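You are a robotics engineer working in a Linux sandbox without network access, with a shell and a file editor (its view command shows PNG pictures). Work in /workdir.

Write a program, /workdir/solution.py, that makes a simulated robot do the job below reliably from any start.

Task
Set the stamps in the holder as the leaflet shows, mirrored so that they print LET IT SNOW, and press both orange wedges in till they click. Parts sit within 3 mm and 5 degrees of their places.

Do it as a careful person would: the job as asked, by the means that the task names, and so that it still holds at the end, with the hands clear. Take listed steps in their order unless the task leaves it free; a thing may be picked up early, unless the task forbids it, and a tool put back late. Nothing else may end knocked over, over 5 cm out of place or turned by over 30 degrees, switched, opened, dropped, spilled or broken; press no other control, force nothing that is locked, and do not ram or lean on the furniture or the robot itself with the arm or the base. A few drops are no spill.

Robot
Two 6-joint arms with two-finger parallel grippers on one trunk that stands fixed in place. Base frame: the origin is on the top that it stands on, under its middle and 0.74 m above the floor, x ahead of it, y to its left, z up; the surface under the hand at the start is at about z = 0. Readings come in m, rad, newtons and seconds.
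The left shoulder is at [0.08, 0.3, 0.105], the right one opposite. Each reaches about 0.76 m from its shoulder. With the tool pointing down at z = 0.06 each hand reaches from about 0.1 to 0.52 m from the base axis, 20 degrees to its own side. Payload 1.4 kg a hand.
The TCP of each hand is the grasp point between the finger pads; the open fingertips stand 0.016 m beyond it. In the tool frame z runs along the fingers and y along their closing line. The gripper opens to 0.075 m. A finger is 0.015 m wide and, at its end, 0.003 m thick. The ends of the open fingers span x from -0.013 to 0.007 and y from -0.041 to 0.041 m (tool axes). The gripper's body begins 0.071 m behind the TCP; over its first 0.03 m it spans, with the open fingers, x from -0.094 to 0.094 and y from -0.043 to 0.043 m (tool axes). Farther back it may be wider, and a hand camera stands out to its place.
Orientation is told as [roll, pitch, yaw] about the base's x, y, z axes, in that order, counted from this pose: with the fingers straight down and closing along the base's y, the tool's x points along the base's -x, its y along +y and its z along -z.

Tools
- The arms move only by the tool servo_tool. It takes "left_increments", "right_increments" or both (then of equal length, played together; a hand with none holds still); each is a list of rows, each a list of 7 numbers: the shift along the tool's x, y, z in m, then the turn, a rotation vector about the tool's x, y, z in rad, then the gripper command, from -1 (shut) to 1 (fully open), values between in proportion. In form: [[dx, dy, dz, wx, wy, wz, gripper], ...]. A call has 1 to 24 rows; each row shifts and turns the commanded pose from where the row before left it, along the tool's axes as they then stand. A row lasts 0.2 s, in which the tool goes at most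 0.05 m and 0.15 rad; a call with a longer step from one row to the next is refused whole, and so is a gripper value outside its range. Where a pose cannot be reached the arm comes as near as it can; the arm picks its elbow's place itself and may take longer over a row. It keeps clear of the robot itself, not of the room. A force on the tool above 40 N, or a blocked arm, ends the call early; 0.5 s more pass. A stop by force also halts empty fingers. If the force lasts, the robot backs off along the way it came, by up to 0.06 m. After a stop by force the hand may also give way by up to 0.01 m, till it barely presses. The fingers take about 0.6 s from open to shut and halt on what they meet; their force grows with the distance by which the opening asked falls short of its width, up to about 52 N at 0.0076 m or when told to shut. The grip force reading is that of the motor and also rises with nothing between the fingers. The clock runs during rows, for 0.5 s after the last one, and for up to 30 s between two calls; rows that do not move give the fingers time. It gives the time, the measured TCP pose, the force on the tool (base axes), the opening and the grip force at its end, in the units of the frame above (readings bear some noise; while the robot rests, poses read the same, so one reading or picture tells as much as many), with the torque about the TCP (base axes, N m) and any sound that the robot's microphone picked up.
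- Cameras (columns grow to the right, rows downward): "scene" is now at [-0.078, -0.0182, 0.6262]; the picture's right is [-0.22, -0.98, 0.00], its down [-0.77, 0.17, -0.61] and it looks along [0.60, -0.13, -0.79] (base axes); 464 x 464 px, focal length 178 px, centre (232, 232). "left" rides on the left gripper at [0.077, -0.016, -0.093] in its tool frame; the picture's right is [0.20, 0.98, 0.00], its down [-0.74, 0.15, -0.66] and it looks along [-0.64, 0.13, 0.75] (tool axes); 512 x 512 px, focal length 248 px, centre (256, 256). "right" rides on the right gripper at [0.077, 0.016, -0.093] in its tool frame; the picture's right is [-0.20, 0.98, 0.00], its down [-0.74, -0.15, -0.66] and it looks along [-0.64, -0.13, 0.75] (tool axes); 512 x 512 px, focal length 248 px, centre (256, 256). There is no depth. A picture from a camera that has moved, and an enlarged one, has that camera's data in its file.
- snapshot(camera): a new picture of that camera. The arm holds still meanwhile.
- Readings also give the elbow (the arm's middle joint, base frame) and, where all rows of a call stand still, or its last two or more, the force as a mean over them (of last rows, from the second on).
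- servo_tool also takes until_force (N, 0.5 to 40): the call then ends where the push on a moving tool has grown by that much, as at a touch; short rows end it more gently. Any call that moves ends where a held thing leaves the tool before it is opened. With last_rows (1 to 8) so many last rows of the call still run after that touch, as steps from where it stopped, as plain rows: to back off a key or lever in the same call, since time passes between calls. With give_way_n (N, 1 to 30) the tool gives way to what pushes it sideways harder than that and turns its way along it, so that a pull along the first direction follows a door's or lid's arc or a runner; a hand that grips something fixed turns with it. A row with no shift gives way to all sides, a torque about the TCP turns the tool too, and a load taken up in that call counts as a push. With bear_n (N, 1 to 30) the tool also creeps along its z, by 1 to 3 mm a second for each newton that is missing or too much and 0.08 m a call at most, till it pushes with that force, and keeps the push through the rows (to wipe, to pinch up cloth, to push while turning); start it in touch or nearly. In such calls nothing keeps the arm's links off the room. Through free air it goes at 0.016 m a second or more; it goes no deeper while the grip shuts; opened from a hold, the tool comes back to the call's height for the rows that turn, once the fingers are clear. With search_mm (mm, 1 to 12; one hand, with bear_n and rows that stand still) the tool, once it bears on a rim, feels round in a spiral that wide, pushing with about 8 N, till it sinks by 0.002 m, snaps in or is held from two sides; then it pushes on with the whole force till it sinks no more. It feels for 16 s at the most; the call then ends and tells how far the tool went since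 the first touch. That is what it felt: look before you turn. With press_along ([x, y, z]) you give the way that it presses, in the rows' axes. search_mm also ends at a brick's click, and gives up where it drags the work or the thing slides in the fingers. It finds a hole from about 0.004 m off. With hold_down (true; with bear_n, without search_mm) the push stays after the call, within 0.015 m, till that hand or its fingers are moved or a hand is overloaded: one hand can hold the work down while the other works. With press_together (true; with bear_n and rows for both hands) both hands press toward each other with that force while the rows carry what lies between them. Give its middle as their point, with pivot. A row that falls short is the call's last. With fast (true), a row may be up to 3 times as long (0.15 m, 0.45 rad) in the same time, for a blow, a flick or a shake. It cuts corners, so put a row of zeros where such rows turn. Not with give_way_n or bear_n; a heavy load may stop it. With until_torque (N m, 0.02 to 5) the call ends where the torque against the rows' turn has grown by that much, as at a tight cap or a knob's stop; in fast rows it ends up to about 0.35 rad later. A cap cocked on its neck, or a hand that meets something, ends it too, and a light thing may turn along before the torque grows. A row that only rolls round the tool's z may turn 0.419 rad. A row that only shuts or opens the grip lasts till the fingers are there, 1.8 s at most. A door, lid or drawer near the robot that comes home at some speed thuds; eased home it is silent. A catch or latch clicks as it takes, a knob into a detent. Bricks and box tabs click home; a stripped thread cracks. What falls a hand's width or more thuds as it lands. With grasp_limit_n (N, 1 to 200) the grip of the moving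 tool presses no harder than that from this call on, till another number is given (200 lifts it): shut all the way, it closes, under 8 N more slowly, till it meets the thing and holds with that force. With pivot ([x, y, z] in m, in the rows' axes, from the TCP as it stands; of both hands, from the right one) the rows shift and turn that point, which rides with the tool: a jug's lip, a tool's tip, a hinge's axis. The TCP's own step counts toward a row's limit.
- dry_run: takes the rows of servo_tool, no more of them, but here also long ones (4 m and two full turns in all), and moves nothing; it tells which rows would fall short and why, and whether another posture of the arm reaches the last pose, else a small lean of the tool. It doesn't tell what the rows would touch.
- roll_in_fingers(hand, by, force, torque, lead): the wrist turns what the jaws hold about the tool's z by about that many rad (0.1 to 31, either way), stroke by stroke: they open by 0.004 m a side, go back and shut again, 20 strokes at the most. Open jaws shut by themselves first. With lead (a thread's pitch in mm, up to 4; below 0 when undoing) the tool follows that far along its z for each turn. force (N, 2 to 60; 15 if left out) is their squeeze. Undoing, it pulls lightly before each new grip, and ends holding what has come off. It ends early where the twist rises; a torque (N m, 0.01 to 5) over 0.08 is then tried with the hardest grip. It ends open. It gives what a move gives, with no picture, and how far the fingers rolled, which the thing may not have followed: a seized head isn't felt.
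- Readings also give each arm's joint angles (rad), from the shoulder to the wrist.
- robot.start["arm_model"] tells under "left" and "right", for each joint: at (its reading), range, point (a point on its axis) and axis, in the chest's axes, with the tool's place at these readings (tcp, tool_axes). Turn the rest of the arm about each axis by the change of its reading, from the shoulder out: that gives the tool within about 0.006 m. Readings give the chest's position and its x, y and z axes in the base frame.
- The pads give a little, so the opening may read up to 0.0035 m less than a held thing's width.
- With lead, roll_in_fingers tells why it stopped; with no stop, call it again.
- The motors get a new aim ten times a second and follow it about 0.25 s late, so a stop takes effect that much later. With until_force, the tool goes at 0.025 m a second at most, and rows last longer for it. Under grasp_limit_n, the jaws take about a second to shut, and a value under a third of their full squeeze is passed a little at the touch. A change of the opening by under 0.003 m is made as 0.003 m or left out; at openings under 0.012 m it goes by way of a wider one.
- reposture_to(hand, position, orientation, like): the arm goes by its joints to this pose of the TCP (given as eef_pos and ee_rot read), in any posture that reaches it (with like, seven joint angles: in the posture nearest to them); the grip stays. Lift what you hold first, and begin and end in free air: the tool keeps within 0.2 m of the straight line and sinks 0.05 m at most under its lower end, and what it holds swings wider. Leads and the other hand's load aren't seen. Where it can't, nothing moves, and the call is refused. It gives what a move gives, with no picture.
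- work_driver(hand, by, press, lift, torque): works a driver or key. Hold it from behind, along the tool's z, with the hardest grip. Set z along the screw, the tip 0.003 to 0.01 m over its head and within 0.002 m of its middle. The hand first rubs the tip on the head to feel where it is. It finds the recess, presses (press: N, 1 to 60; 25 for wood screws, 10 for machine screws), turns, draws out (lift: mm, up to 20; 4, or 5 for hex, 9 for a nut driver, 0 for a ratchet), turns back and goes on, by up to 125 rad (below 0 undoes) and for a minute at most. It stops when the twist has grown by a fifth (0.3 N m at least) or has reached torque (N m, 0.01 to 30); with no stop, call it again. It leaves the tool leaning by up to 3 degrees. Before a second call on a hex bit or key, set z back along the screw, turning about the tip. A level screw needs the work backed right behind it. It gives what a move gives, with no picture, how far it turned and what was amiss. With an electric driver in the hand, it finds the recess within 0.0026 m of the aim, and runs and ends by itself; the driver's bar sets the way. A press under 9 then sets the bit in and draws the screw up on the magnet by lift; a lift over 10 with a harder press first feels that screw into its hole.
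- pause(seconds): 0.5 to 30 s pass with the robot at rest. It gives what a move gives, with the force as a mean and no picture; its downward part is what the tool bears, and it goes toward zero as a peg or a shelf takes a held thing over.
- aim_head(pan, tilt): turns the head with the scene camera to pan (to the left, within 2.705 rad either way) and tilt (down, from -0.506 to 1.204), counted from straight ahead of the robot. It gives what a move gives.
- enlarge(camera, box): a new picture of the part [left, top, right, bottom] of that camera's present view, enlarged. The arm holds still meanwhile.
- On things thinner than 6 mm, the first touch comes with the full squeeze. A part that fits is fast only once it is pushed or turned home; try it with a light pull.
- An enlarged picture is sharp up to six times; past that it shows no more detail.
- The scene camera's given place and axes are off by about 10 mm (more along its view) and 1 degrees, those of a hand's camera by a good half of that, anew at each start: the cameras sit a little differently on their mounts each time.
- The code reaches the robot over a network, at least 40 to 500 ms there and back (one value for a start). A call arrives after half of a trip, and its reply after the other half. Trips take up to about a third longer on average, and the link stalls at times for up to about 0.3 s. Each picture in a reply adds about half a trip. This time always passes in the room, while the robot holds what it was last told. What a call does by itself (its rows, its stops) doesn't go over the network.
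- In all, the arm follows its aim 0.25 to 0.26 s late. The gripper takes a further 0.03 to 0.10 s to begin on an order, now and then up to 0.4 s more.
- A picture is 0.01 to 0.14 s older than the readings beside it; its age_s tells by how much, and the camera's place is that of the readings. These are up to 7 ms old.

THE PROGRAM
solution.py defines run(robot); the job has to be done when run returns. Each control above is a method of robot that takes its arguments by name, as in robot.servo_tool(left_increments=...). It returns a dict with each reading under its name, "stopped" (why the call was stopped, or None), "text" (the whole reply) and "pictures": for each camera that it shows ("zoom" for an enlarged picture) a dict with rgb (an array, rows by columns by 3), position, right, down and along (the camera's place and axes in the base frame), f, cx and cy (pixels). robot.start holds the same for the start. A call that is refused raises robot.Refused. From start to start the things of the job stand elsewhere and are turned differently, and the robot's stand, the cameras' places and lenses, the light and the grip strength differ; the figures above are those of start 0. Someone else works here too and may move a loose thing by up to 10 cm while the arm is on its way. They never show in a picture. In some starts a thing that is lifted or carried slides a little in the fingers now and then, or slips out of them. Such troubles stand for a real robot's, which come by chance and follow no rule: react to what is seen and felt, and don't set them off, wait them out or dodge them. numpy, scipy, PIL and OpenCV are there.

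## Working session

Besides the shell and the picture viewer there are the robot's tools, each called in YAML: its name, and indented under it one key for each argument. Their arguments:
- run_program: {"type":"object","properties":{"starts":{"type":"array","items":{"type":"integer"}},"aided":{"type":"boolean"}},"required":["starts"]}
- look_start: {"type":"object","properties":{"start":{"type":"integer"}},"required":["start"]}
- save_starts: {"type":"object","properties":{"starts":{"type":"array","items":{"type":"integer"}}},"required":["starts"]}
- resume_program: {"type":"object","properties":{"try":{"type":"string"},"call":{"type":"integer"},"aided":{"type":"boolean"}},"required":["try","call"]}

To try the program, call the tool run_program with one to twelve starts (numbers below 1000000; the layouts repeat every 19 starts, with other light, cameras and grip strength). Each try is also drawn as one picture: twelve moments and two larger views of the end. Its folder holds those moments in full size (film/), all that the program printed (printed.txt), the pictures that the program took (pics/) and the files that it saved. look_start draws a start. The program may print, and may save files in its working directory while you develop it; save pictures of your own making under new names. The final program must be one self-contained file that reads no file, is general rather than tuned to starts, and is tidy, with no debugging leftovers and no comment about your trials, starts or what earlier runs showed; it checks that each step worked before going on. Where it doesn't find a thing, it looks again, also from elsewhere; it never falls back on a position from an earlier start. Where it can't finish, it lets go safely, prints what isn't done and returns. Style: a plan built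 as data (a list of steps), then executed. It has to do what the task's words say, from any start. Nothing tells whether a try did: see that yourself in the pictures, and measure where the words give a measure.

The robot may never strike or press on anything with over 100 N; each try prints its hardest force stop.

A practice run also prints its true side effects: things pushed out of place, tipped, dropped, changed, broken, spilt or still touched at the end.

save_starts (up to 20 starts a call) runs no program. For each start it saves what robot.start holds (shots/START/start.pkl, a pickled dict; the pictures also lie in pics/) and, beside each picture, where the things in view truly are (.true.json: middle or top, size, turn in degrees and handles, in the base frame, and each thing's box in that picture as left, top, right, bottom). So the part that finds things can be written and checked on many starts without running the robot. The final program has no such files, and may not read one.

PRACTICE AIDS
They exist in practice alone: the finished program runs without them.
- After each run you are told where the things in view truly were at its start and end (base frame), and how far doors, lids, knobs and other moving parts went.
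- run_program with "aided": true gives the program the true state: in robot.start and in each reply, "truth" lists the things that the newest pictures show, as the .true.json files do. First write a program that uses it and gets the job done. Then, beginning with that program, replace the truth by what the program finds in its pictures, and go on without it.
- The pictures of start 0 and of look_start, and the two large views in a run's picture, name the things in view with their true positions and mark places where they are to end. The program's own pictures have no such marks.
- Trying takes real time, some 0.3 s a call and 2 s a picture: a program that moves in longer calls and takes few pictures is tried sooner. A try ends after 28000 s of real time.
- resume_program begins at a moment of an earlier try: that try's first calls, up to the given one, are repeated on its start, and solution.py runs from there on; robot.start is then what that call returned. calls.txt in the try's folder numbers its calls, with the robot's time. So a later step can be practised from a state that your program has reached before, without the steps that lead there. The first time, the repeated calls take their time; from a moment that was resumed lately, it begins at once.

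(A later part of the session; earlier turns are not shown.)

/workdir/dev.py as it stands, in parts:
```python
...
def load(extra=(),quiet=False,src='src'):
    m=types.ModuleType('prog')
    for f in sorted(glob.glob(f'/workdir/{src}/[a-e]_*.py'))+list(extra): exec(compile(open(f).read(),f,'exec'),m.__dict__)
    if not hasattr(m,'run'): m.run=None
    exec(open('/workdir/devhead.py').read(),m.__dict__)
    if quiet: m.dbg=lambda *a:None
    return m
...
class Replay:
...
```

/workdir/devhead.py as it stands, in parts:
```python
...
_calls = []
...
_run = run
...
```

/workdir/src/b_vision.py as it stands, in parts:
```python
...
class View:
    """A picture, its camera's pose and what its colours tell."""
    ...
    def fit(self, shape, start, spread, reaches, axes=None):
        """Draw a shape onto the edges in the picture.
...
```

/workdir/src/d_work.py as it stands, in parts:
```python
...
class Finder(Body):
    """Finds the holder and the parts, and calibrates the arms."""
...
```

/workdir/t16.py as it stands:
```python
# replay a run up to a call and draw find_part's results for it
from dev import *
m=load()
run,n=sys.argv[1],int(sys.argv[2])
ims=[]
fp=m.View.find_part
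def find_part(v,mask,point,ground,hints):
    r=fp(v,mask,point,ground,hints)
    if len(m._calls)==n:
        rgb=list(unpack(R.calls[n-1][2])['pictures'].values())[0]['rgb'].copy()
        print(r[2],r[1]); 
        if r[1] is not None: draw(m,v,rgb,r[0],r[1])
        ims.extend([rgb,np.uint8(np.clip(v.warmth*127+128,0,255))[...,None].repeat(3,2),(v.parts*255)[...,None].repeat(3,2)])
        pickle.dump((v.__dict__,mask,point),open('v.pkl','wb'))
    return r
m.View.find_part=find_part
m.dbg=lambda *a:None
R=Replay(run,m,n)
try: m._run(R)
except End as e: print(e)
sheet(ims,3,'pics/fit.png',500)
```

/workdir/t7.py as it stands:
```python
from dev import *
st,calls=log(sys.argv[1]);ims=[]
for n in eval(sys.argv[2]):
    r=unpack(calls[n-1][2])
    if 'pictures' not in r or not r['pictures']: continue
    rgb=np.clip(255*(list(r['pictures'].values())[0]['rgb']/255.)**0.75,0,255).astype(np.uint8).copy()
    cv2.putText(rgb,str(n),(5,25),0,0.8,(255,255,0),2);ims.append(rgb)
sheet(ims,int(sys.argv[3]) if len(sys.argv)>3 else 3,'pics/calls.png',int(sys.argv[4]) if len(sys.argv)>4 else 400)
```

```bash
cd /workdir; cp -r src src_021; for r in runs/021*; do echo == $r; grep "MISHAP\|REFUSED\|out of reach\|cpu\|gone\|skew -\?[1-9]" $r/notes.txt | cut -c1-220; done; grep -n "leads\|parts \[" runs/021_start106/notes.txt | cut -c1-400 | head -70 | tr '\n' ';'
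```

```text
== runs/021_start106
[728] cpu 89.865
== runs/021_start109
[87] PICK E right 3.829 [ 149.67 -326.95   39.82] tilt 20.000 skew -24.000
[214]   gone W
[263] MISHAP the part is not where it was
[264]   play right 4 t 477.100 [78.81 57.78 97.06] F [0.1, -0.3, -0.2] w 0.034  ['right hand out of reach, approached as far as the arm can: row 3 (row 3: joint 4 at its end (1 is at the shoulder); short by 0.005 m and 0
[272] MISHAP the part is not where it was
[376]   gone None
[483] cpu 75.371
== runs/021_start110
[203] MISHAP the part slipped out
[237]   play right 9 t 434.900 [ 172.11 -124.11   50.87] F [-0.4, -0.8, 1.8] w 0.023  ["right hand out of reach, approached as far as the arm can: row 8 (row 8: the arm would meet the robot's body; short by 0.004 m and 0
[237] MISHAP a pose was out of reach
[572] cpu 85.849
== runs/021_start111
[165] MISHAP the part is not where it was
[171] MISHAP the part is not where it was
[269]   gone wedge
[481] MISHAP the part is not where it was
[490] MISHAP the part is not where it was
[607] cpu 91.705
== runs/021_start118
[183]   play right 17 t 366.300 [  76.29 -431.47   78.97] F [0.2, -0.2, 0.1] w 0.034  ["right hand out of reach, approached as far as the arm can: row 14 (row 14: the arm would meet the robot's body; short by 0.011 m and
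[183] MISHAP a pose was out of reach
[187]   play right 13 t 379.800 [  85.47 -429.47   73.91] F [2.1, -0.7, 1.1] w 0.034  ["right hand out of reach, approached as far as the arm can: row 10 (row 10: the arm would meet the robot's body; short by 0.006 m and
[187] MISHAP a pose was out of reach
[190]   play right 13 t 389.300 [  76.27 -429.63   79.03] F [0.8, -0.9, 1.4] w 0.034  ["right hand out of reach, approached as far as the arm can: row 10 (row 10: the arm would meet the robot's body; short by 0.006 m and
[190] MISHAP a pose was out of reach
[194]   play right 4 t 402.700 [  86.38 -428.75   77.5 ] F [-1.2, 0.9, -0.6] w 0.034  ["right hand out of reach, approached as far as the arm can: row 1 (row 1: the arm would meet the robot's body; short by 0.009 m and 0
[194] MISHAP a pose was out of reach
[199]   play right 3 t 420.300 [  61.7  -434.31   77.52] F [-1.5, -1.5, 0.4] w 0.034  ["right hand out of reach, approached as far as the arm can: row 2 (row 2: the arm would meet the robot's body; short by 0.011 m and 0
[199] MISHAP a pose was out of reach
[420]   play right 8 t 842.100 [ 153.14 -145.98   49.81] F [-1.0, -0.1, 1.0] w 0.034  ["right hand out of reach, approached as far as the arm can: row 3 (row 3: the arm would meet the robot's body; short by 0.004 m and 0
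[420] MISHAP a pose was out of reach
[570] cpu 80.928
== runs/021_start121
[485] cpu 64.257
77:[42] leads 9;78:[43] leads 14;144:[80] leads 0;145:[81] leads 0;147:[83] leads 0;151:[87] leads 2;163:[95] leads 0;165:[97] leads 0;167:[99] leads 0;169:[101] leads 0;171:[103] leads 0;173:[105] leads 0;175:[107] leads 1;183:[113] leads 0;185:[115] leads 1;195:[122] leads 0;197:[124] leads 0;201:[128] leads 3;216:[136] leads 0;218:[138] leads 0;219:[138] parts [('T', [311.0, -277.0, 20.0], 1.0), ('N', [388.0, -191.0, 19.0], 1.0), ('I', [13.0, -144.0, 16.0], 1.0), ('O', [169.0, -97.0, 23.0], 1.0), ('W', [420.0, -89.0, 20.0], 1.0), ('E', [103.0, -38.0, 20.0], 0.91), ('wedge', [342.0, 24.0, 18.0], -0.0), ('wedge', [429.0, 56.0, 18.0], 0.0), ('T', [430.0, 171.0, 20.0], 1.0), ('S', [309.0, 261.0, 21.0], 1.0), ('L', [364.0, 280.0, 20.0], 1.0),;950:[562] leads 0;951:[563] leads 0;954:[566] leads 1;955:[567] leads 1;966:[578] leads 0;970:[582] leads 0;972:[584] leads 0;976:[588] leads 0;978:[590] leads 0;980:[592] leads 0;982:[594] leads 0;984:[596] leads 0;986:[598] leads 0;990:[602] leads 0;992:[604] leads 0;996:[608] leads 0;998:[610] leads 0;1002:[614] leads 0;1004:[616] leads 0;1006:[618] leads 0;1007:[619] leads 1;1008:[620] leads 1;1017:[629] leads 0;1018:[630] leads 0;1020:[632] leads 0;1024:[636] leads 0;1026:[638] leads 0;1030:[642] leads 0;1032:[644] leads 0;1034:[646] leads 0;1036:[648] leads 0;1038:[650] leads 0;1040:[652] leads 0;1044:[656] leads 0;1046:[658] leads 0;1050:[662] leads 0;1052:[664] leads 0;1056:[668] leads 0;1058:[670] leads 0;1060:[672] leads 0;1061:[673] leads 1;1062:[674] leads 1;1071:[683] leads 0;1072:[684] leads 0;1074:[686] leads 0;1078:[690] leads 0;1080:[692] leads 0;1084:[696] leads 0;1086:[698] leads 0;
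```

```bash
cd /workdir; sed -n 76,100p runs/021_start106/notes.txt | cut -c1-150; sed -n 950,968p runs/021_start106/notes.txt | cut -c1-150; python3 t7.py 021_start106 "[42,82,83,84,85,562,565,566,569,571,573,575]" 4 360
```

```text
[40] scene error [-0.18  5.32  2.82 -0.17 -1.08 -0.12]
[42] leads 9
[43] leads 14
[44]   play left 24 t 120.000 [473.1  179.09 195.99] F [-4.6, 0.8, -2.1] w 0.034  
[45]   play left 16 t 124.100 [ 157.74 -179.58  160.34] F [-1.6, 4.6, -1.9] w 0.034  
[46]  part? stamp 0.528 [ 142.58 -324.72   17.98]
[47]   play left 6 t 127.500 [ 172.45 -233.81   98.27] F [0.8, -4.2, 1.1] w 0.034  
[48]  part? stamp 0.660 [ 138.08 -328.84   18.81]
[49]   play left 15 t 132.400 [  89.22 -163.    135.43] F [0.1, -1.9, 0.6] w 0.034  
[50]  part? stamp 0.524 [ 155.65 -335.17   16.05]
[51]   play left 24 t 139.200 [341.23 537.91 195.74] F [1.1, 0.1, -0.5] w 0.034  
[52]   play left 16 t 143.300 [-112.27  530.    238.38] F [-2.2, 0.9, 1.6] w 0.034  
[53]   play right 20 t 148.300 [ 315.86 -274.87   84.46] F [1.1, -0.3, 1.0] w 0.034  
[54]  part? stamp 1.145 [ 311.36 -276.31   19.7 ]
[54]   moved new
[54]   is T [0.97 0.77 0.77] up [ 0. -0.  1.] yaw 62.869
[55]   play right 8 t 152.000 [ 391.91 -191.92   83.05] F [-3.6, -2.0, -0.4] w 0.034  
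[56]  part? stamp 1.192 [ 387.87 -191.15   18.62]
[56]   moved new
[56]   is N [0.97 0.97 0.67] up [0. 0. 1.] yaw 2.882
[57]   play right 15 t 157.100 [  15.44 -150.41   85.39] F [-0.2, 0.5, 0.3] w 0.034  
[58]  part? stamp 1.074 [  13.37 -144.22   17.11]
[58]   moved new
[58]   is I [0.99 0.99 0.78] up [0. 0. 1.] yaw 0.111
[59]   play right 8 t 160.700 [ 171.35 -103.88   84.55] F [-1.4, -1.8, 0.1] w 0.034  
[562] leads 0
[563] leads 0
[564]   play right 24 t 1249.500 [ 147.66 -614.13  203.9 ] F [0.1, -0.3, -1.9] w 0.034  
[565]   play right 11 t 1252.700 [-105.17 -539.66  238.61] F [-1.0, -1.0, 1.2] w 0.034  
[566] leads 1
[567] leads 1
[568]   play left 24 t 1260.200 [474.11 181.27 191.43] F [-4.6, 1.3, -3.7] w 0.034  
[569]   play left 16 t 1264.400 [ 160.77 -176.92  157.77] F [0.3, 0.3, 0.2] w 0.034  
[570]  part? stamp 0.532 [ 142.47 -326.27   17.27]
[571]   play left 6 t 1267.700 [ 171.66 -232.94   96.99] F [-1.5, 4.4, -1.5] w 0.034  
[572]  part? stamp 0.636 [ 138.21 -328.75   18.37]
[573]   play left 15 t 1272.600 [  86.25 -160.35  133.05] F [-0.2, -2.6, 0.9] w 0.034  
[574]  part? stamp 0.526 [ 156.38 -336.14   15.85]
[575]   play left 24 t 1279.400 [339.66 538.04 195.45] F [3.0, 0.8, 1.0] w 0.034  
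[576]   play left 16 t 1283.600 [-111.9   528.52  237.55] F [-0.9, 2.1, 1.7] w 0.034  
[577]   play right 23 t 1289.300 [ 220.74 -417.21  181.06] F [-1.1, 1.0, -0.2] w 0.034  
[578] leads 0
[579]   play right 23 t 1295.700 [-103.87 -537.46  238.24] F [0.6, 1.4, -2.1] w 0.034  
[580]   play left 24 t 1301.600 [444.2  173.46 198.55] F [-0.9, 0.0, 0.6] w 0.034  
```

View /workdir/pics/calls.png

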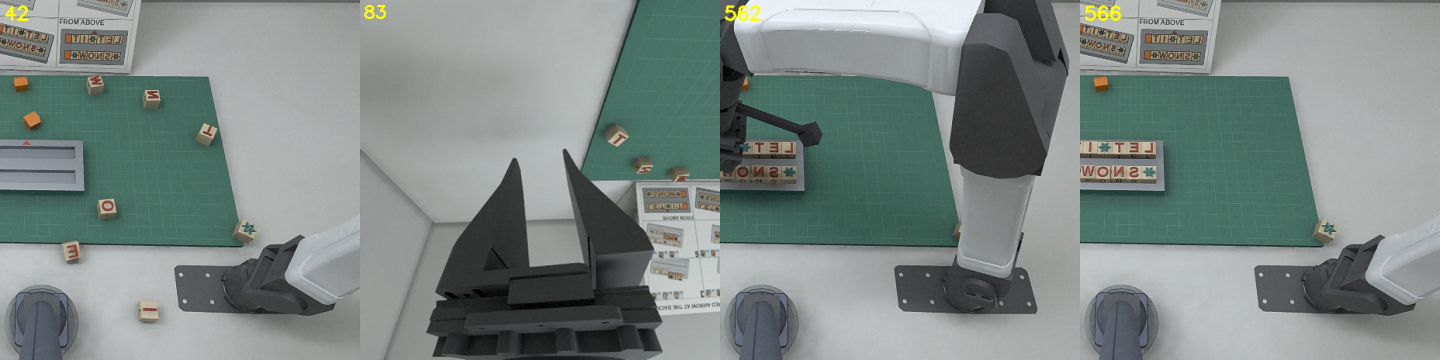

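```bash
cd /workdir; sed -i "s/^m=load()/m=load(src=sys.argv[3] if len(sys.argv)>3 else 'src')/" t16.py; for n in 46 48 50; do python3 t16.py 021_start106 $n src_021 >/dev/null; cp pics/fit.png pics/fit$n.png; done; python3 -c "
import cv2,numpy as np
cv2.imwrite('pics/fit.png',np.vstack([cv2.imread(f'pics/fit{n}.png')[:500] for n in (46,48,50)]))"
```

```text
(no output)
```

View /workdir/pics/fit.png

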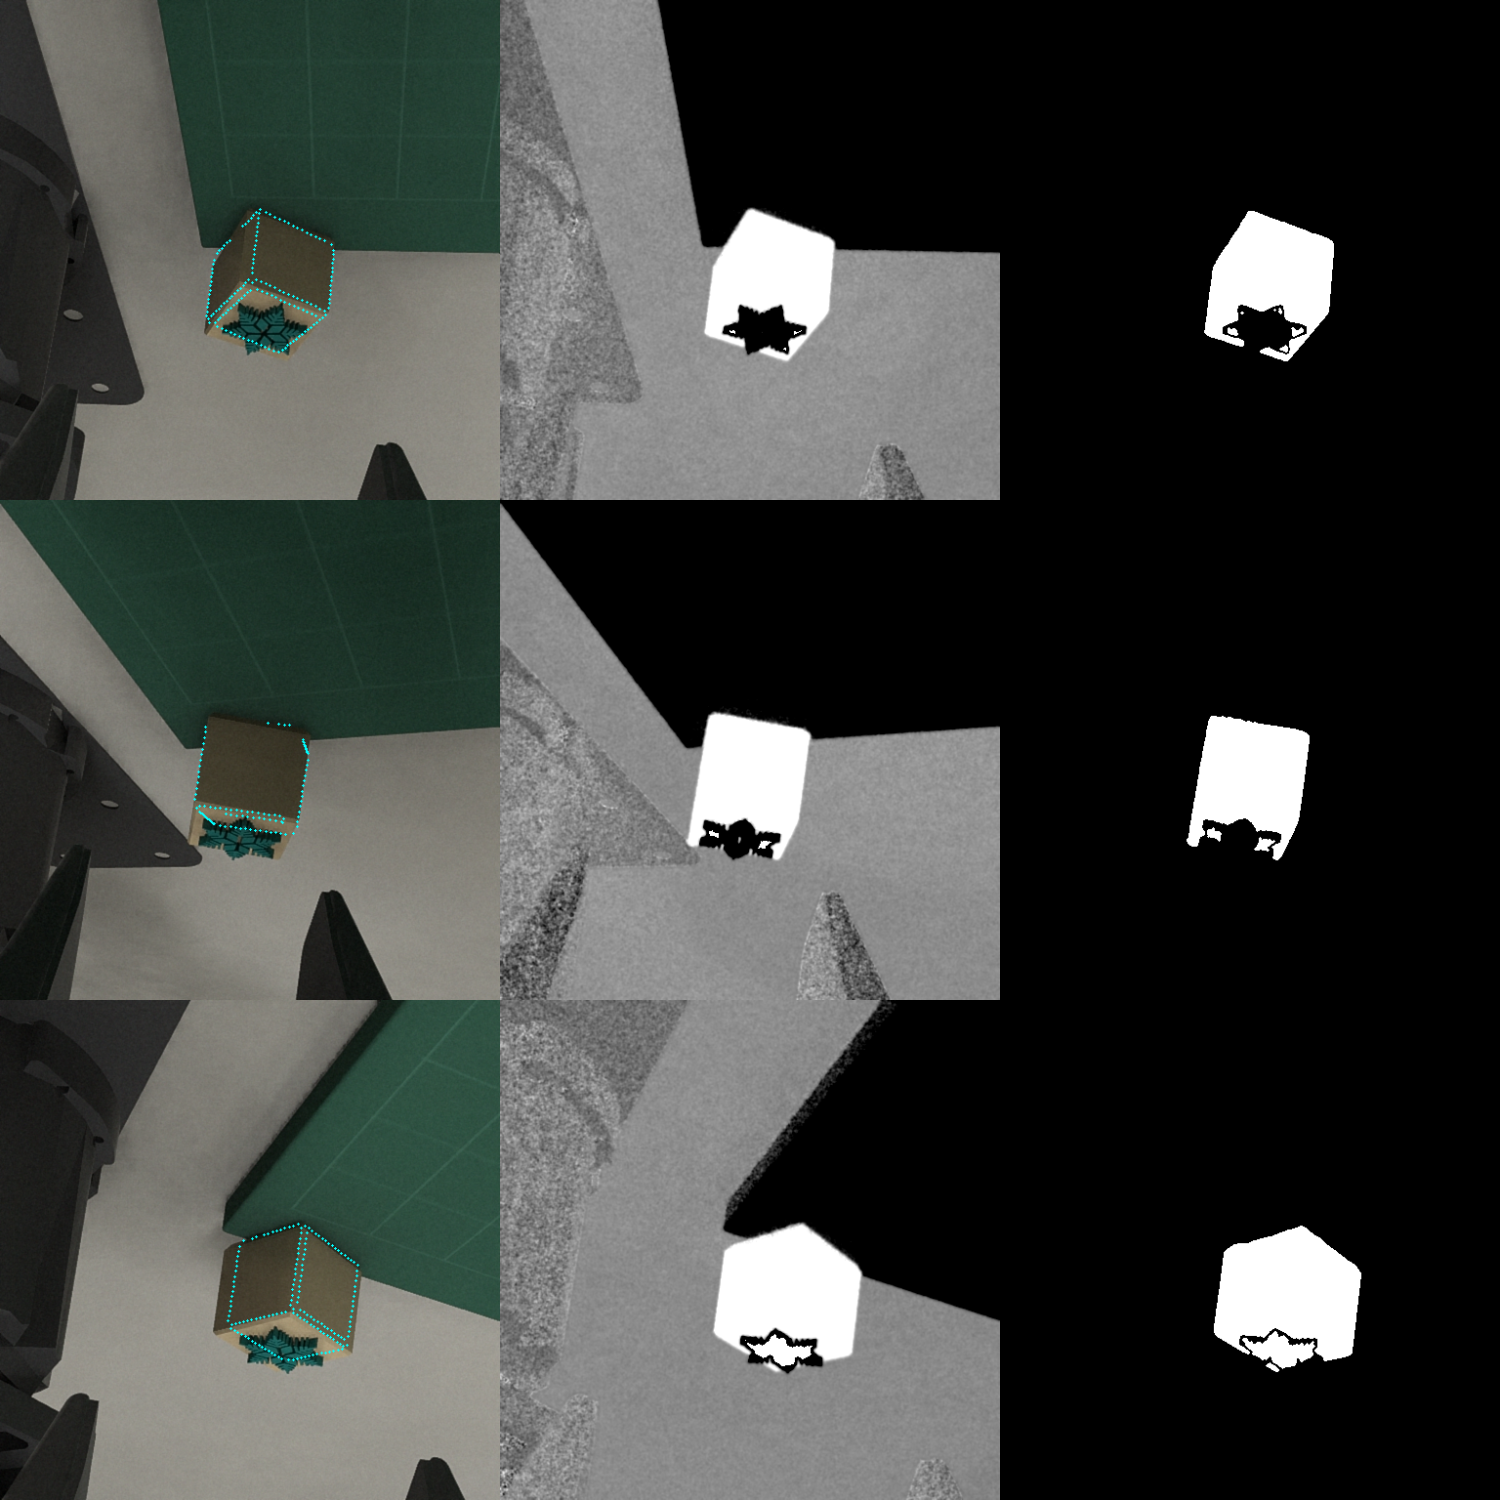

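```bash
cd /workdir; mkdir -p data; cat > mkdata.py <<'EOF'
# collect every examined view of some runs, replayed with the source they were made with
from dev import *
m=load(quiet=True,src=sys.argv[1])
vi=m.View.__init__
def init(s,p,place,g): vi(s,p,place,g); s.raw=({**p,'rgb':cv2.imencode('.png',p['rgb'])[1]},place,g)
m.View.__init__=init
ex=m.Finder.examine
for run in sys.argv[2:]:
    m._calls.clear();D=[]
    def examine(s,v):
        t=s.table
        before=[(p.solid is m.WEDGE_SOLID,{k:np.copy(x) if isinstance(x,np.ndarray) else x for k,x in p.__dict__.items() if k not in('solid','looks')}) for p in t.parts]
        seen=ex(s,v)
        D.append(dict(run=run,call=len(m._calls),raw=v.raw,holder=t.holder,board=t.board,before=before,seen=[(p.name,p.pose) for p in seen]))
        return seen
    m.Finder.examine=examine
    try: m._run(Replay(run,m))
    except End as e: print(e)
    print(run,len(D),len(m._calls));pickle.dump(D,open(f'data/{run}.pkl','wb'))
EOF
(python3 mkdata.py src_019 019_start100 019_start101 019_start102 019_start105; python3 mkdata.py src_021 021_start121 021_start109) > o1.txt 2>&1 &
python3 mkdata.py src_021 021_start106 021_start110 021_start111 021_start118 > o2.txt 2>&1; wait; cut -c1-80 o1.txt o2.txt
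```

```text
Stopped: not seen in place: wedge. Not done: check both rows; withdraw the hands
019_start100 35 508
Done: both rows are set and both wedges have clicked.
019_start101 39 547
Stopped: L could not be set. Not done: set L in row 1; set E in row 1; set T in 
019_start102 14 118
Done: both rows are set and both wedges have clicked.
019_start105 38 588
Done: both rows are set and both wedges have clicked.
021_start121 36 485
Done: both rows are set and both wedges have clicked.
021_start109 37 483
Stopped: * was not found. Not done: set * in row 2; set wedge in row 2; press th
021_start106 52 728
Done: both rows are set and both wedges have clicked.
021_start110 45 572
Done: both rows are set and both wedges have clicked.
021_start111 50 607
Done: both rows are set and both wedges have clicked.
021_start118 39 570
```

```bash
cd /workdir; grep "^\[\(19[5-9]\|20[0-9]\|21[0-2]\)\]" runs/021_start110/notes.txt | cut -c1-140; grep "^\[\(16[3-5]\|17[01]\|48[01]\|489\|490\)\]" runs/021_start111/notes.txt | cut -c1-140;  grep "^\[\(26[1-3]\|27[12]\|376\)\]" runs/021_start109/notes.txt | cut -c1-140
```

```text
[195]   seated I [0.98 0.22 0.98 0.22] 0.985
[195] ===== set T in row 1
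[195] PICK T right 0.000 [ 375.19 -418.03   38.37] tilt -0.000 skew 0.000
[196]   play right 24 t 351.800 [ 374.55 -419.84   77.09] F [0.8, -0.1, 0.8] w 0.034  
[197]  part? stamp 1.178 [ 373.65 -415.7    20.58]
[197]   moved [-0.3   0.78 -0.3   0.   -0.    0.47]
[197]   is T [0.98 0.8  0.8 ] up [ 0. -0.  1.] yaw -242.141
[198]   play right 3 t 353.700 [ 373.81 -418.85   64.39] F [-0.8, -0.3, -0.3] w 0.034  
[198]   off [-0.86 -1.33 -0.32  0.17 -0.27  0.29]
[199]   play right 8 t 356.000 [ 374.25 -417.4    38.99] F [-2.3, 0.0, 0.0] w 0.034  
[199]   off [ 0.22 -0.26 -0.91  0.16 -0.17  0.18]
[200]   play right 1 t 357.100 [ 374.16 -417.48   38.71] F [-2.3, 0.3, 0.2] w 0.023  
[201]   play right 5 t 358.700 [ 374.67 -416.57   77.63] F [0.4, -0.1, -1.7] w 0.023  
[201]   off [ 0.56  0.77  1.08  0.12  0.01 -0.12]
[202]   grasp 1.319 [ 1.31 -0.29 20.05] [ 1.81  0.   18.14] [ 0.02 -0.41 -0.01]
[203]   play right 22 t 362.600 [ 366.58 -169.17   94.04] F [2.1, 1.0, 0.4] w 0.000 stopped in row 15 (right hand): the held thing left the 
[203] MISHAP the part slipped out
[204]   play right 10 t 365.300 [ 343.09 -315.47  234.76] F [-1.0, 0.4, -1.5] w 0.000  
[205]   play right 9 t 367.900 [ 368.45 -173.23   92.16] F [0.1, 0.0, 0.9] w 0.034  
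[206]  part? stamp 1.141 [ 394.89 -186.45   22.75]
[206]   moved new
[206]   is None [0.03 0.03 0.03] up [-1.  0.  0.] yaw -70.597
[206]  part? stamp 1.104 [ 383.98 -127.12   19.22]
[206]   moved [ 1.87 -0.81 -3.1  -0.    0.   -0.95]
[206]   is W [0.93 0.72 0.71] up [ 0. -0.  1.] yaw 7.091
[206]  part? wedge 0.294 [ 438.76 -232.13   20.15]
[207]   play right 16 t 372.900 [ 385.59 -164.37   91.29] F [-1.8, -1.7, -1.6] w 0.034  
[208]  part? stamp 0.508 [ 380.97 -130.68   21.79]
[208]  part? stamp 1.117 [ 395.78 -182.83   21.96]
[208]   moved [ 0.79  2.4   2.84 -1.3  -0.   -0.  ]
[208]   is None [0.03 0.03 0.03] up [-1.  0.  0.] yaw -72.223
[208]  part? wedge 1.134 [ 443.77 -231.01   18.01]
[208]   moved [-4.5   0.76  4.12  0.    0.53 -0.  ]
[208]   is wedge [0. 0. 0.] up [-0.  1.  0.] yaw -206.959
[208]  part? stamp 0.832 [ 434.69 -354.33   21.63]
[209]   play right 24 t 379.600 [ 382.72 -205.5    92.3 ] F [1.1, 1.0, -1.0] w 0.034  
[210]   play right 7 t 381.900 [ 403.63 -190.78   93.15] F [0.7, 1.9, 0.6] w 0.034  
[211]  part? stamp 1.121 [ 399.16 -188.87   21.83]
[211]   moved [ 0.13 -6.85 -0.98  1.04  0.    0.  ]
[211]   is None [0.03 0.03 0.03] up [-1.  0. -0.] yaw 72.492
[211]  part? stamp 1.114 [ 383.57 -129.56   22.03]
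[211]   moved [-0.71 -2.37  2.81 -0.    0.    1.22]
[211]   is W [0.89 0.7  0.65] up [-0.  0.  1.] yaw 8.313
[211]  part? wedge 0.374 [ 448.38 -235.57   18.5 ]
[211] PICK None right 3.205 [ 400.77 -187.68   39.33] tilt -0.000 skew 0.000
[212]   play right 15 t 388.600 [ 400.41 -188.3    80.38] F [-3.7, -1.0, -0.1] w 0.034  
[163]   seated T [0.96 0.24 0.65 0.26] 0.962
[163] ===== set * in row 1
[163] PICK * right 0.286 [ 165.47 -163.65   35.81] tilt 2.576 skew 0.000
[164]   play right 10 t 305.100 [ 156.92 -157.93   73.6 ] F [0.6, 1.8, 0.1] w 0.034  
[165] MISHAP the part is not where it was
[170]   play right 23 t 321.300 [ 160.09 -178.75   79.23] F [1.5, 0.1, 1.5] w 0.034  
[171] MISHAP the part is not where it was
[480]   play right 7 t 849.600 [189.04  56.38  74.56] F [0.0, 1.1, -0.4] w 0.034  
[481] MISHAP the part is not where it was
[489]   play left 2 t 875.900 [199.42  58.58  79.86] F [0.2, -0.3, 0.4] w 0.034  
[490]  part? stamp 0.690 [217.85  58.56  21.63]
[490] MISHAP the part is not where it was
[261]   play right 4 t 470.300 [275.15 -96.03  84.6 ] F [0.8, 0.4, -1.7] w 0.005  
[261]   off [ 0.61  1.19  1.61 -0.21  0.15 -0.3 ]
[261] ===== set * in row 2
[261] PICK * right 0.699 [81.11 57.2  33.36] tilt 10.000 skew 0.000
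[262]   play right 11 t 475.300 [79.01 58.06 74.56] F [-0.7, -1.3, -0.4] w 0.034  
[263] MISHAP the part is not where it was
[271]   play left 6 t 504.700 [79.88 49.61 72.52] F [-0.5, -0.4, 0.3] w 0.034  
[272] MISHAP the part is not where it was
[376]  part? stamp 1.150 [ 363.81 -289.59   21.91]
[376]   moved new
[376]   is W [0.95 0.7  0.67] up [0. 0. 1.] yaw -222.074
[376]   gone None
[376] PICK W right 0.000 [ 365.3  -290.93   39.41] tilt -0.000 skew 0.000
```

```bash
cd /workdir; ls; wc -l src/*.py; cat mk.py; cat devhead.py
```

```text
an1.pkl
an1.py
an2.py
an3.py
an4.py
an5.py
an6.py
an7.py
base.py
data
dev.py
devhead.py
ef.py
kin.py
mk.py
mkdata.py
mont.py
o1.txt
o19.txt
o2.txt
old_fingertips.txt
pics
runs
selfb.pkl
shots
solution.py
solution_dev_bak.py
src
src_019
src_021
start0
t1.py
t10.py
t11.py
t12.py
t13.py
t14.py
t15.py
t16.py
t17.py
t18.py
t19.py
t2.py
t20.py
t21.py
t22.py
t3.py
t4.py
t5.py
t6.py
t7.py
t8.py
t9.py
v.pkl
x_cap.py
x_probe.py
x_row.py
x_self.py
x_short.py
  325 src/a_core.py
  400 src/b_vision.py
  285 src/c_plan.py
  396 src/d_work.py
  319 src/e_task.py
 1725 total
import sys,glob,re
src=''.join(open(f).read() for f in sorted(glob.glob('/workdir/src/[a-e]_*.py')))
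if len(sys.argv)>1 and sys.argv[1]=='final':
    src=''.join(l for l in src.splitlines(True) if not l.strip().startswith(('dbg(','keep(')))
else:
    for extra in sys.argv[1:]: src+='\n\n'+open(extra).read()
    src+='\n\n'+open('/workdir/devhead.py').read()
open('/workdir/solution.py','w').write(src)
import pickle as _pk, time as _tm
_notes = open("notes.txt", "w") if __name__ != "prog" else None
_calls = []
def dbg(*a):
    def f(v):
        if isinstance(v, (float, np.floating)): return "%.3f" % v
        if isinstance(v, np.ndarray): return np.array2string(v, precision=2, suppress_small=True, max_line_width=200)
        return str(v)
    print("[%d]" % len(_calls), *map(f, a), file=_notes, flush=True)
_kept = []
def keep(*a): _kept.append((len(_calls),) + a)
class _Logged:
    def __init__(s, r): s.r, s.start, s.Refused = r, r.start, r.Refused
    def __getattr__(s, name):
        def call(**k):
            try: out = getattr(s.r, name)(**k)
            except s.Refused as e:
                _calls.append((name, k, {"refused": str(e)})); dbg("REFUSED", e); raise
            _calls.append((name, k, out if "pictures" not in out else {**out, "pictures": {c: {**p, "rgb": cv2.imencode(".png", p["rgb"])[1]} for c, p in out["pictures"].items()}}))
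            return out
        return call
_run = run
def run(robot):
    t = _tm.process_time()
    try: _run(_Logged(robot))
    finally:
        dbg("cpu", _tm.process_time() - t)
        _pk.dump((robot.start, _calls), open("log.pkl", "wb"))
        _pk.dump(_kept, open("kept.pkl", "wb"))
```

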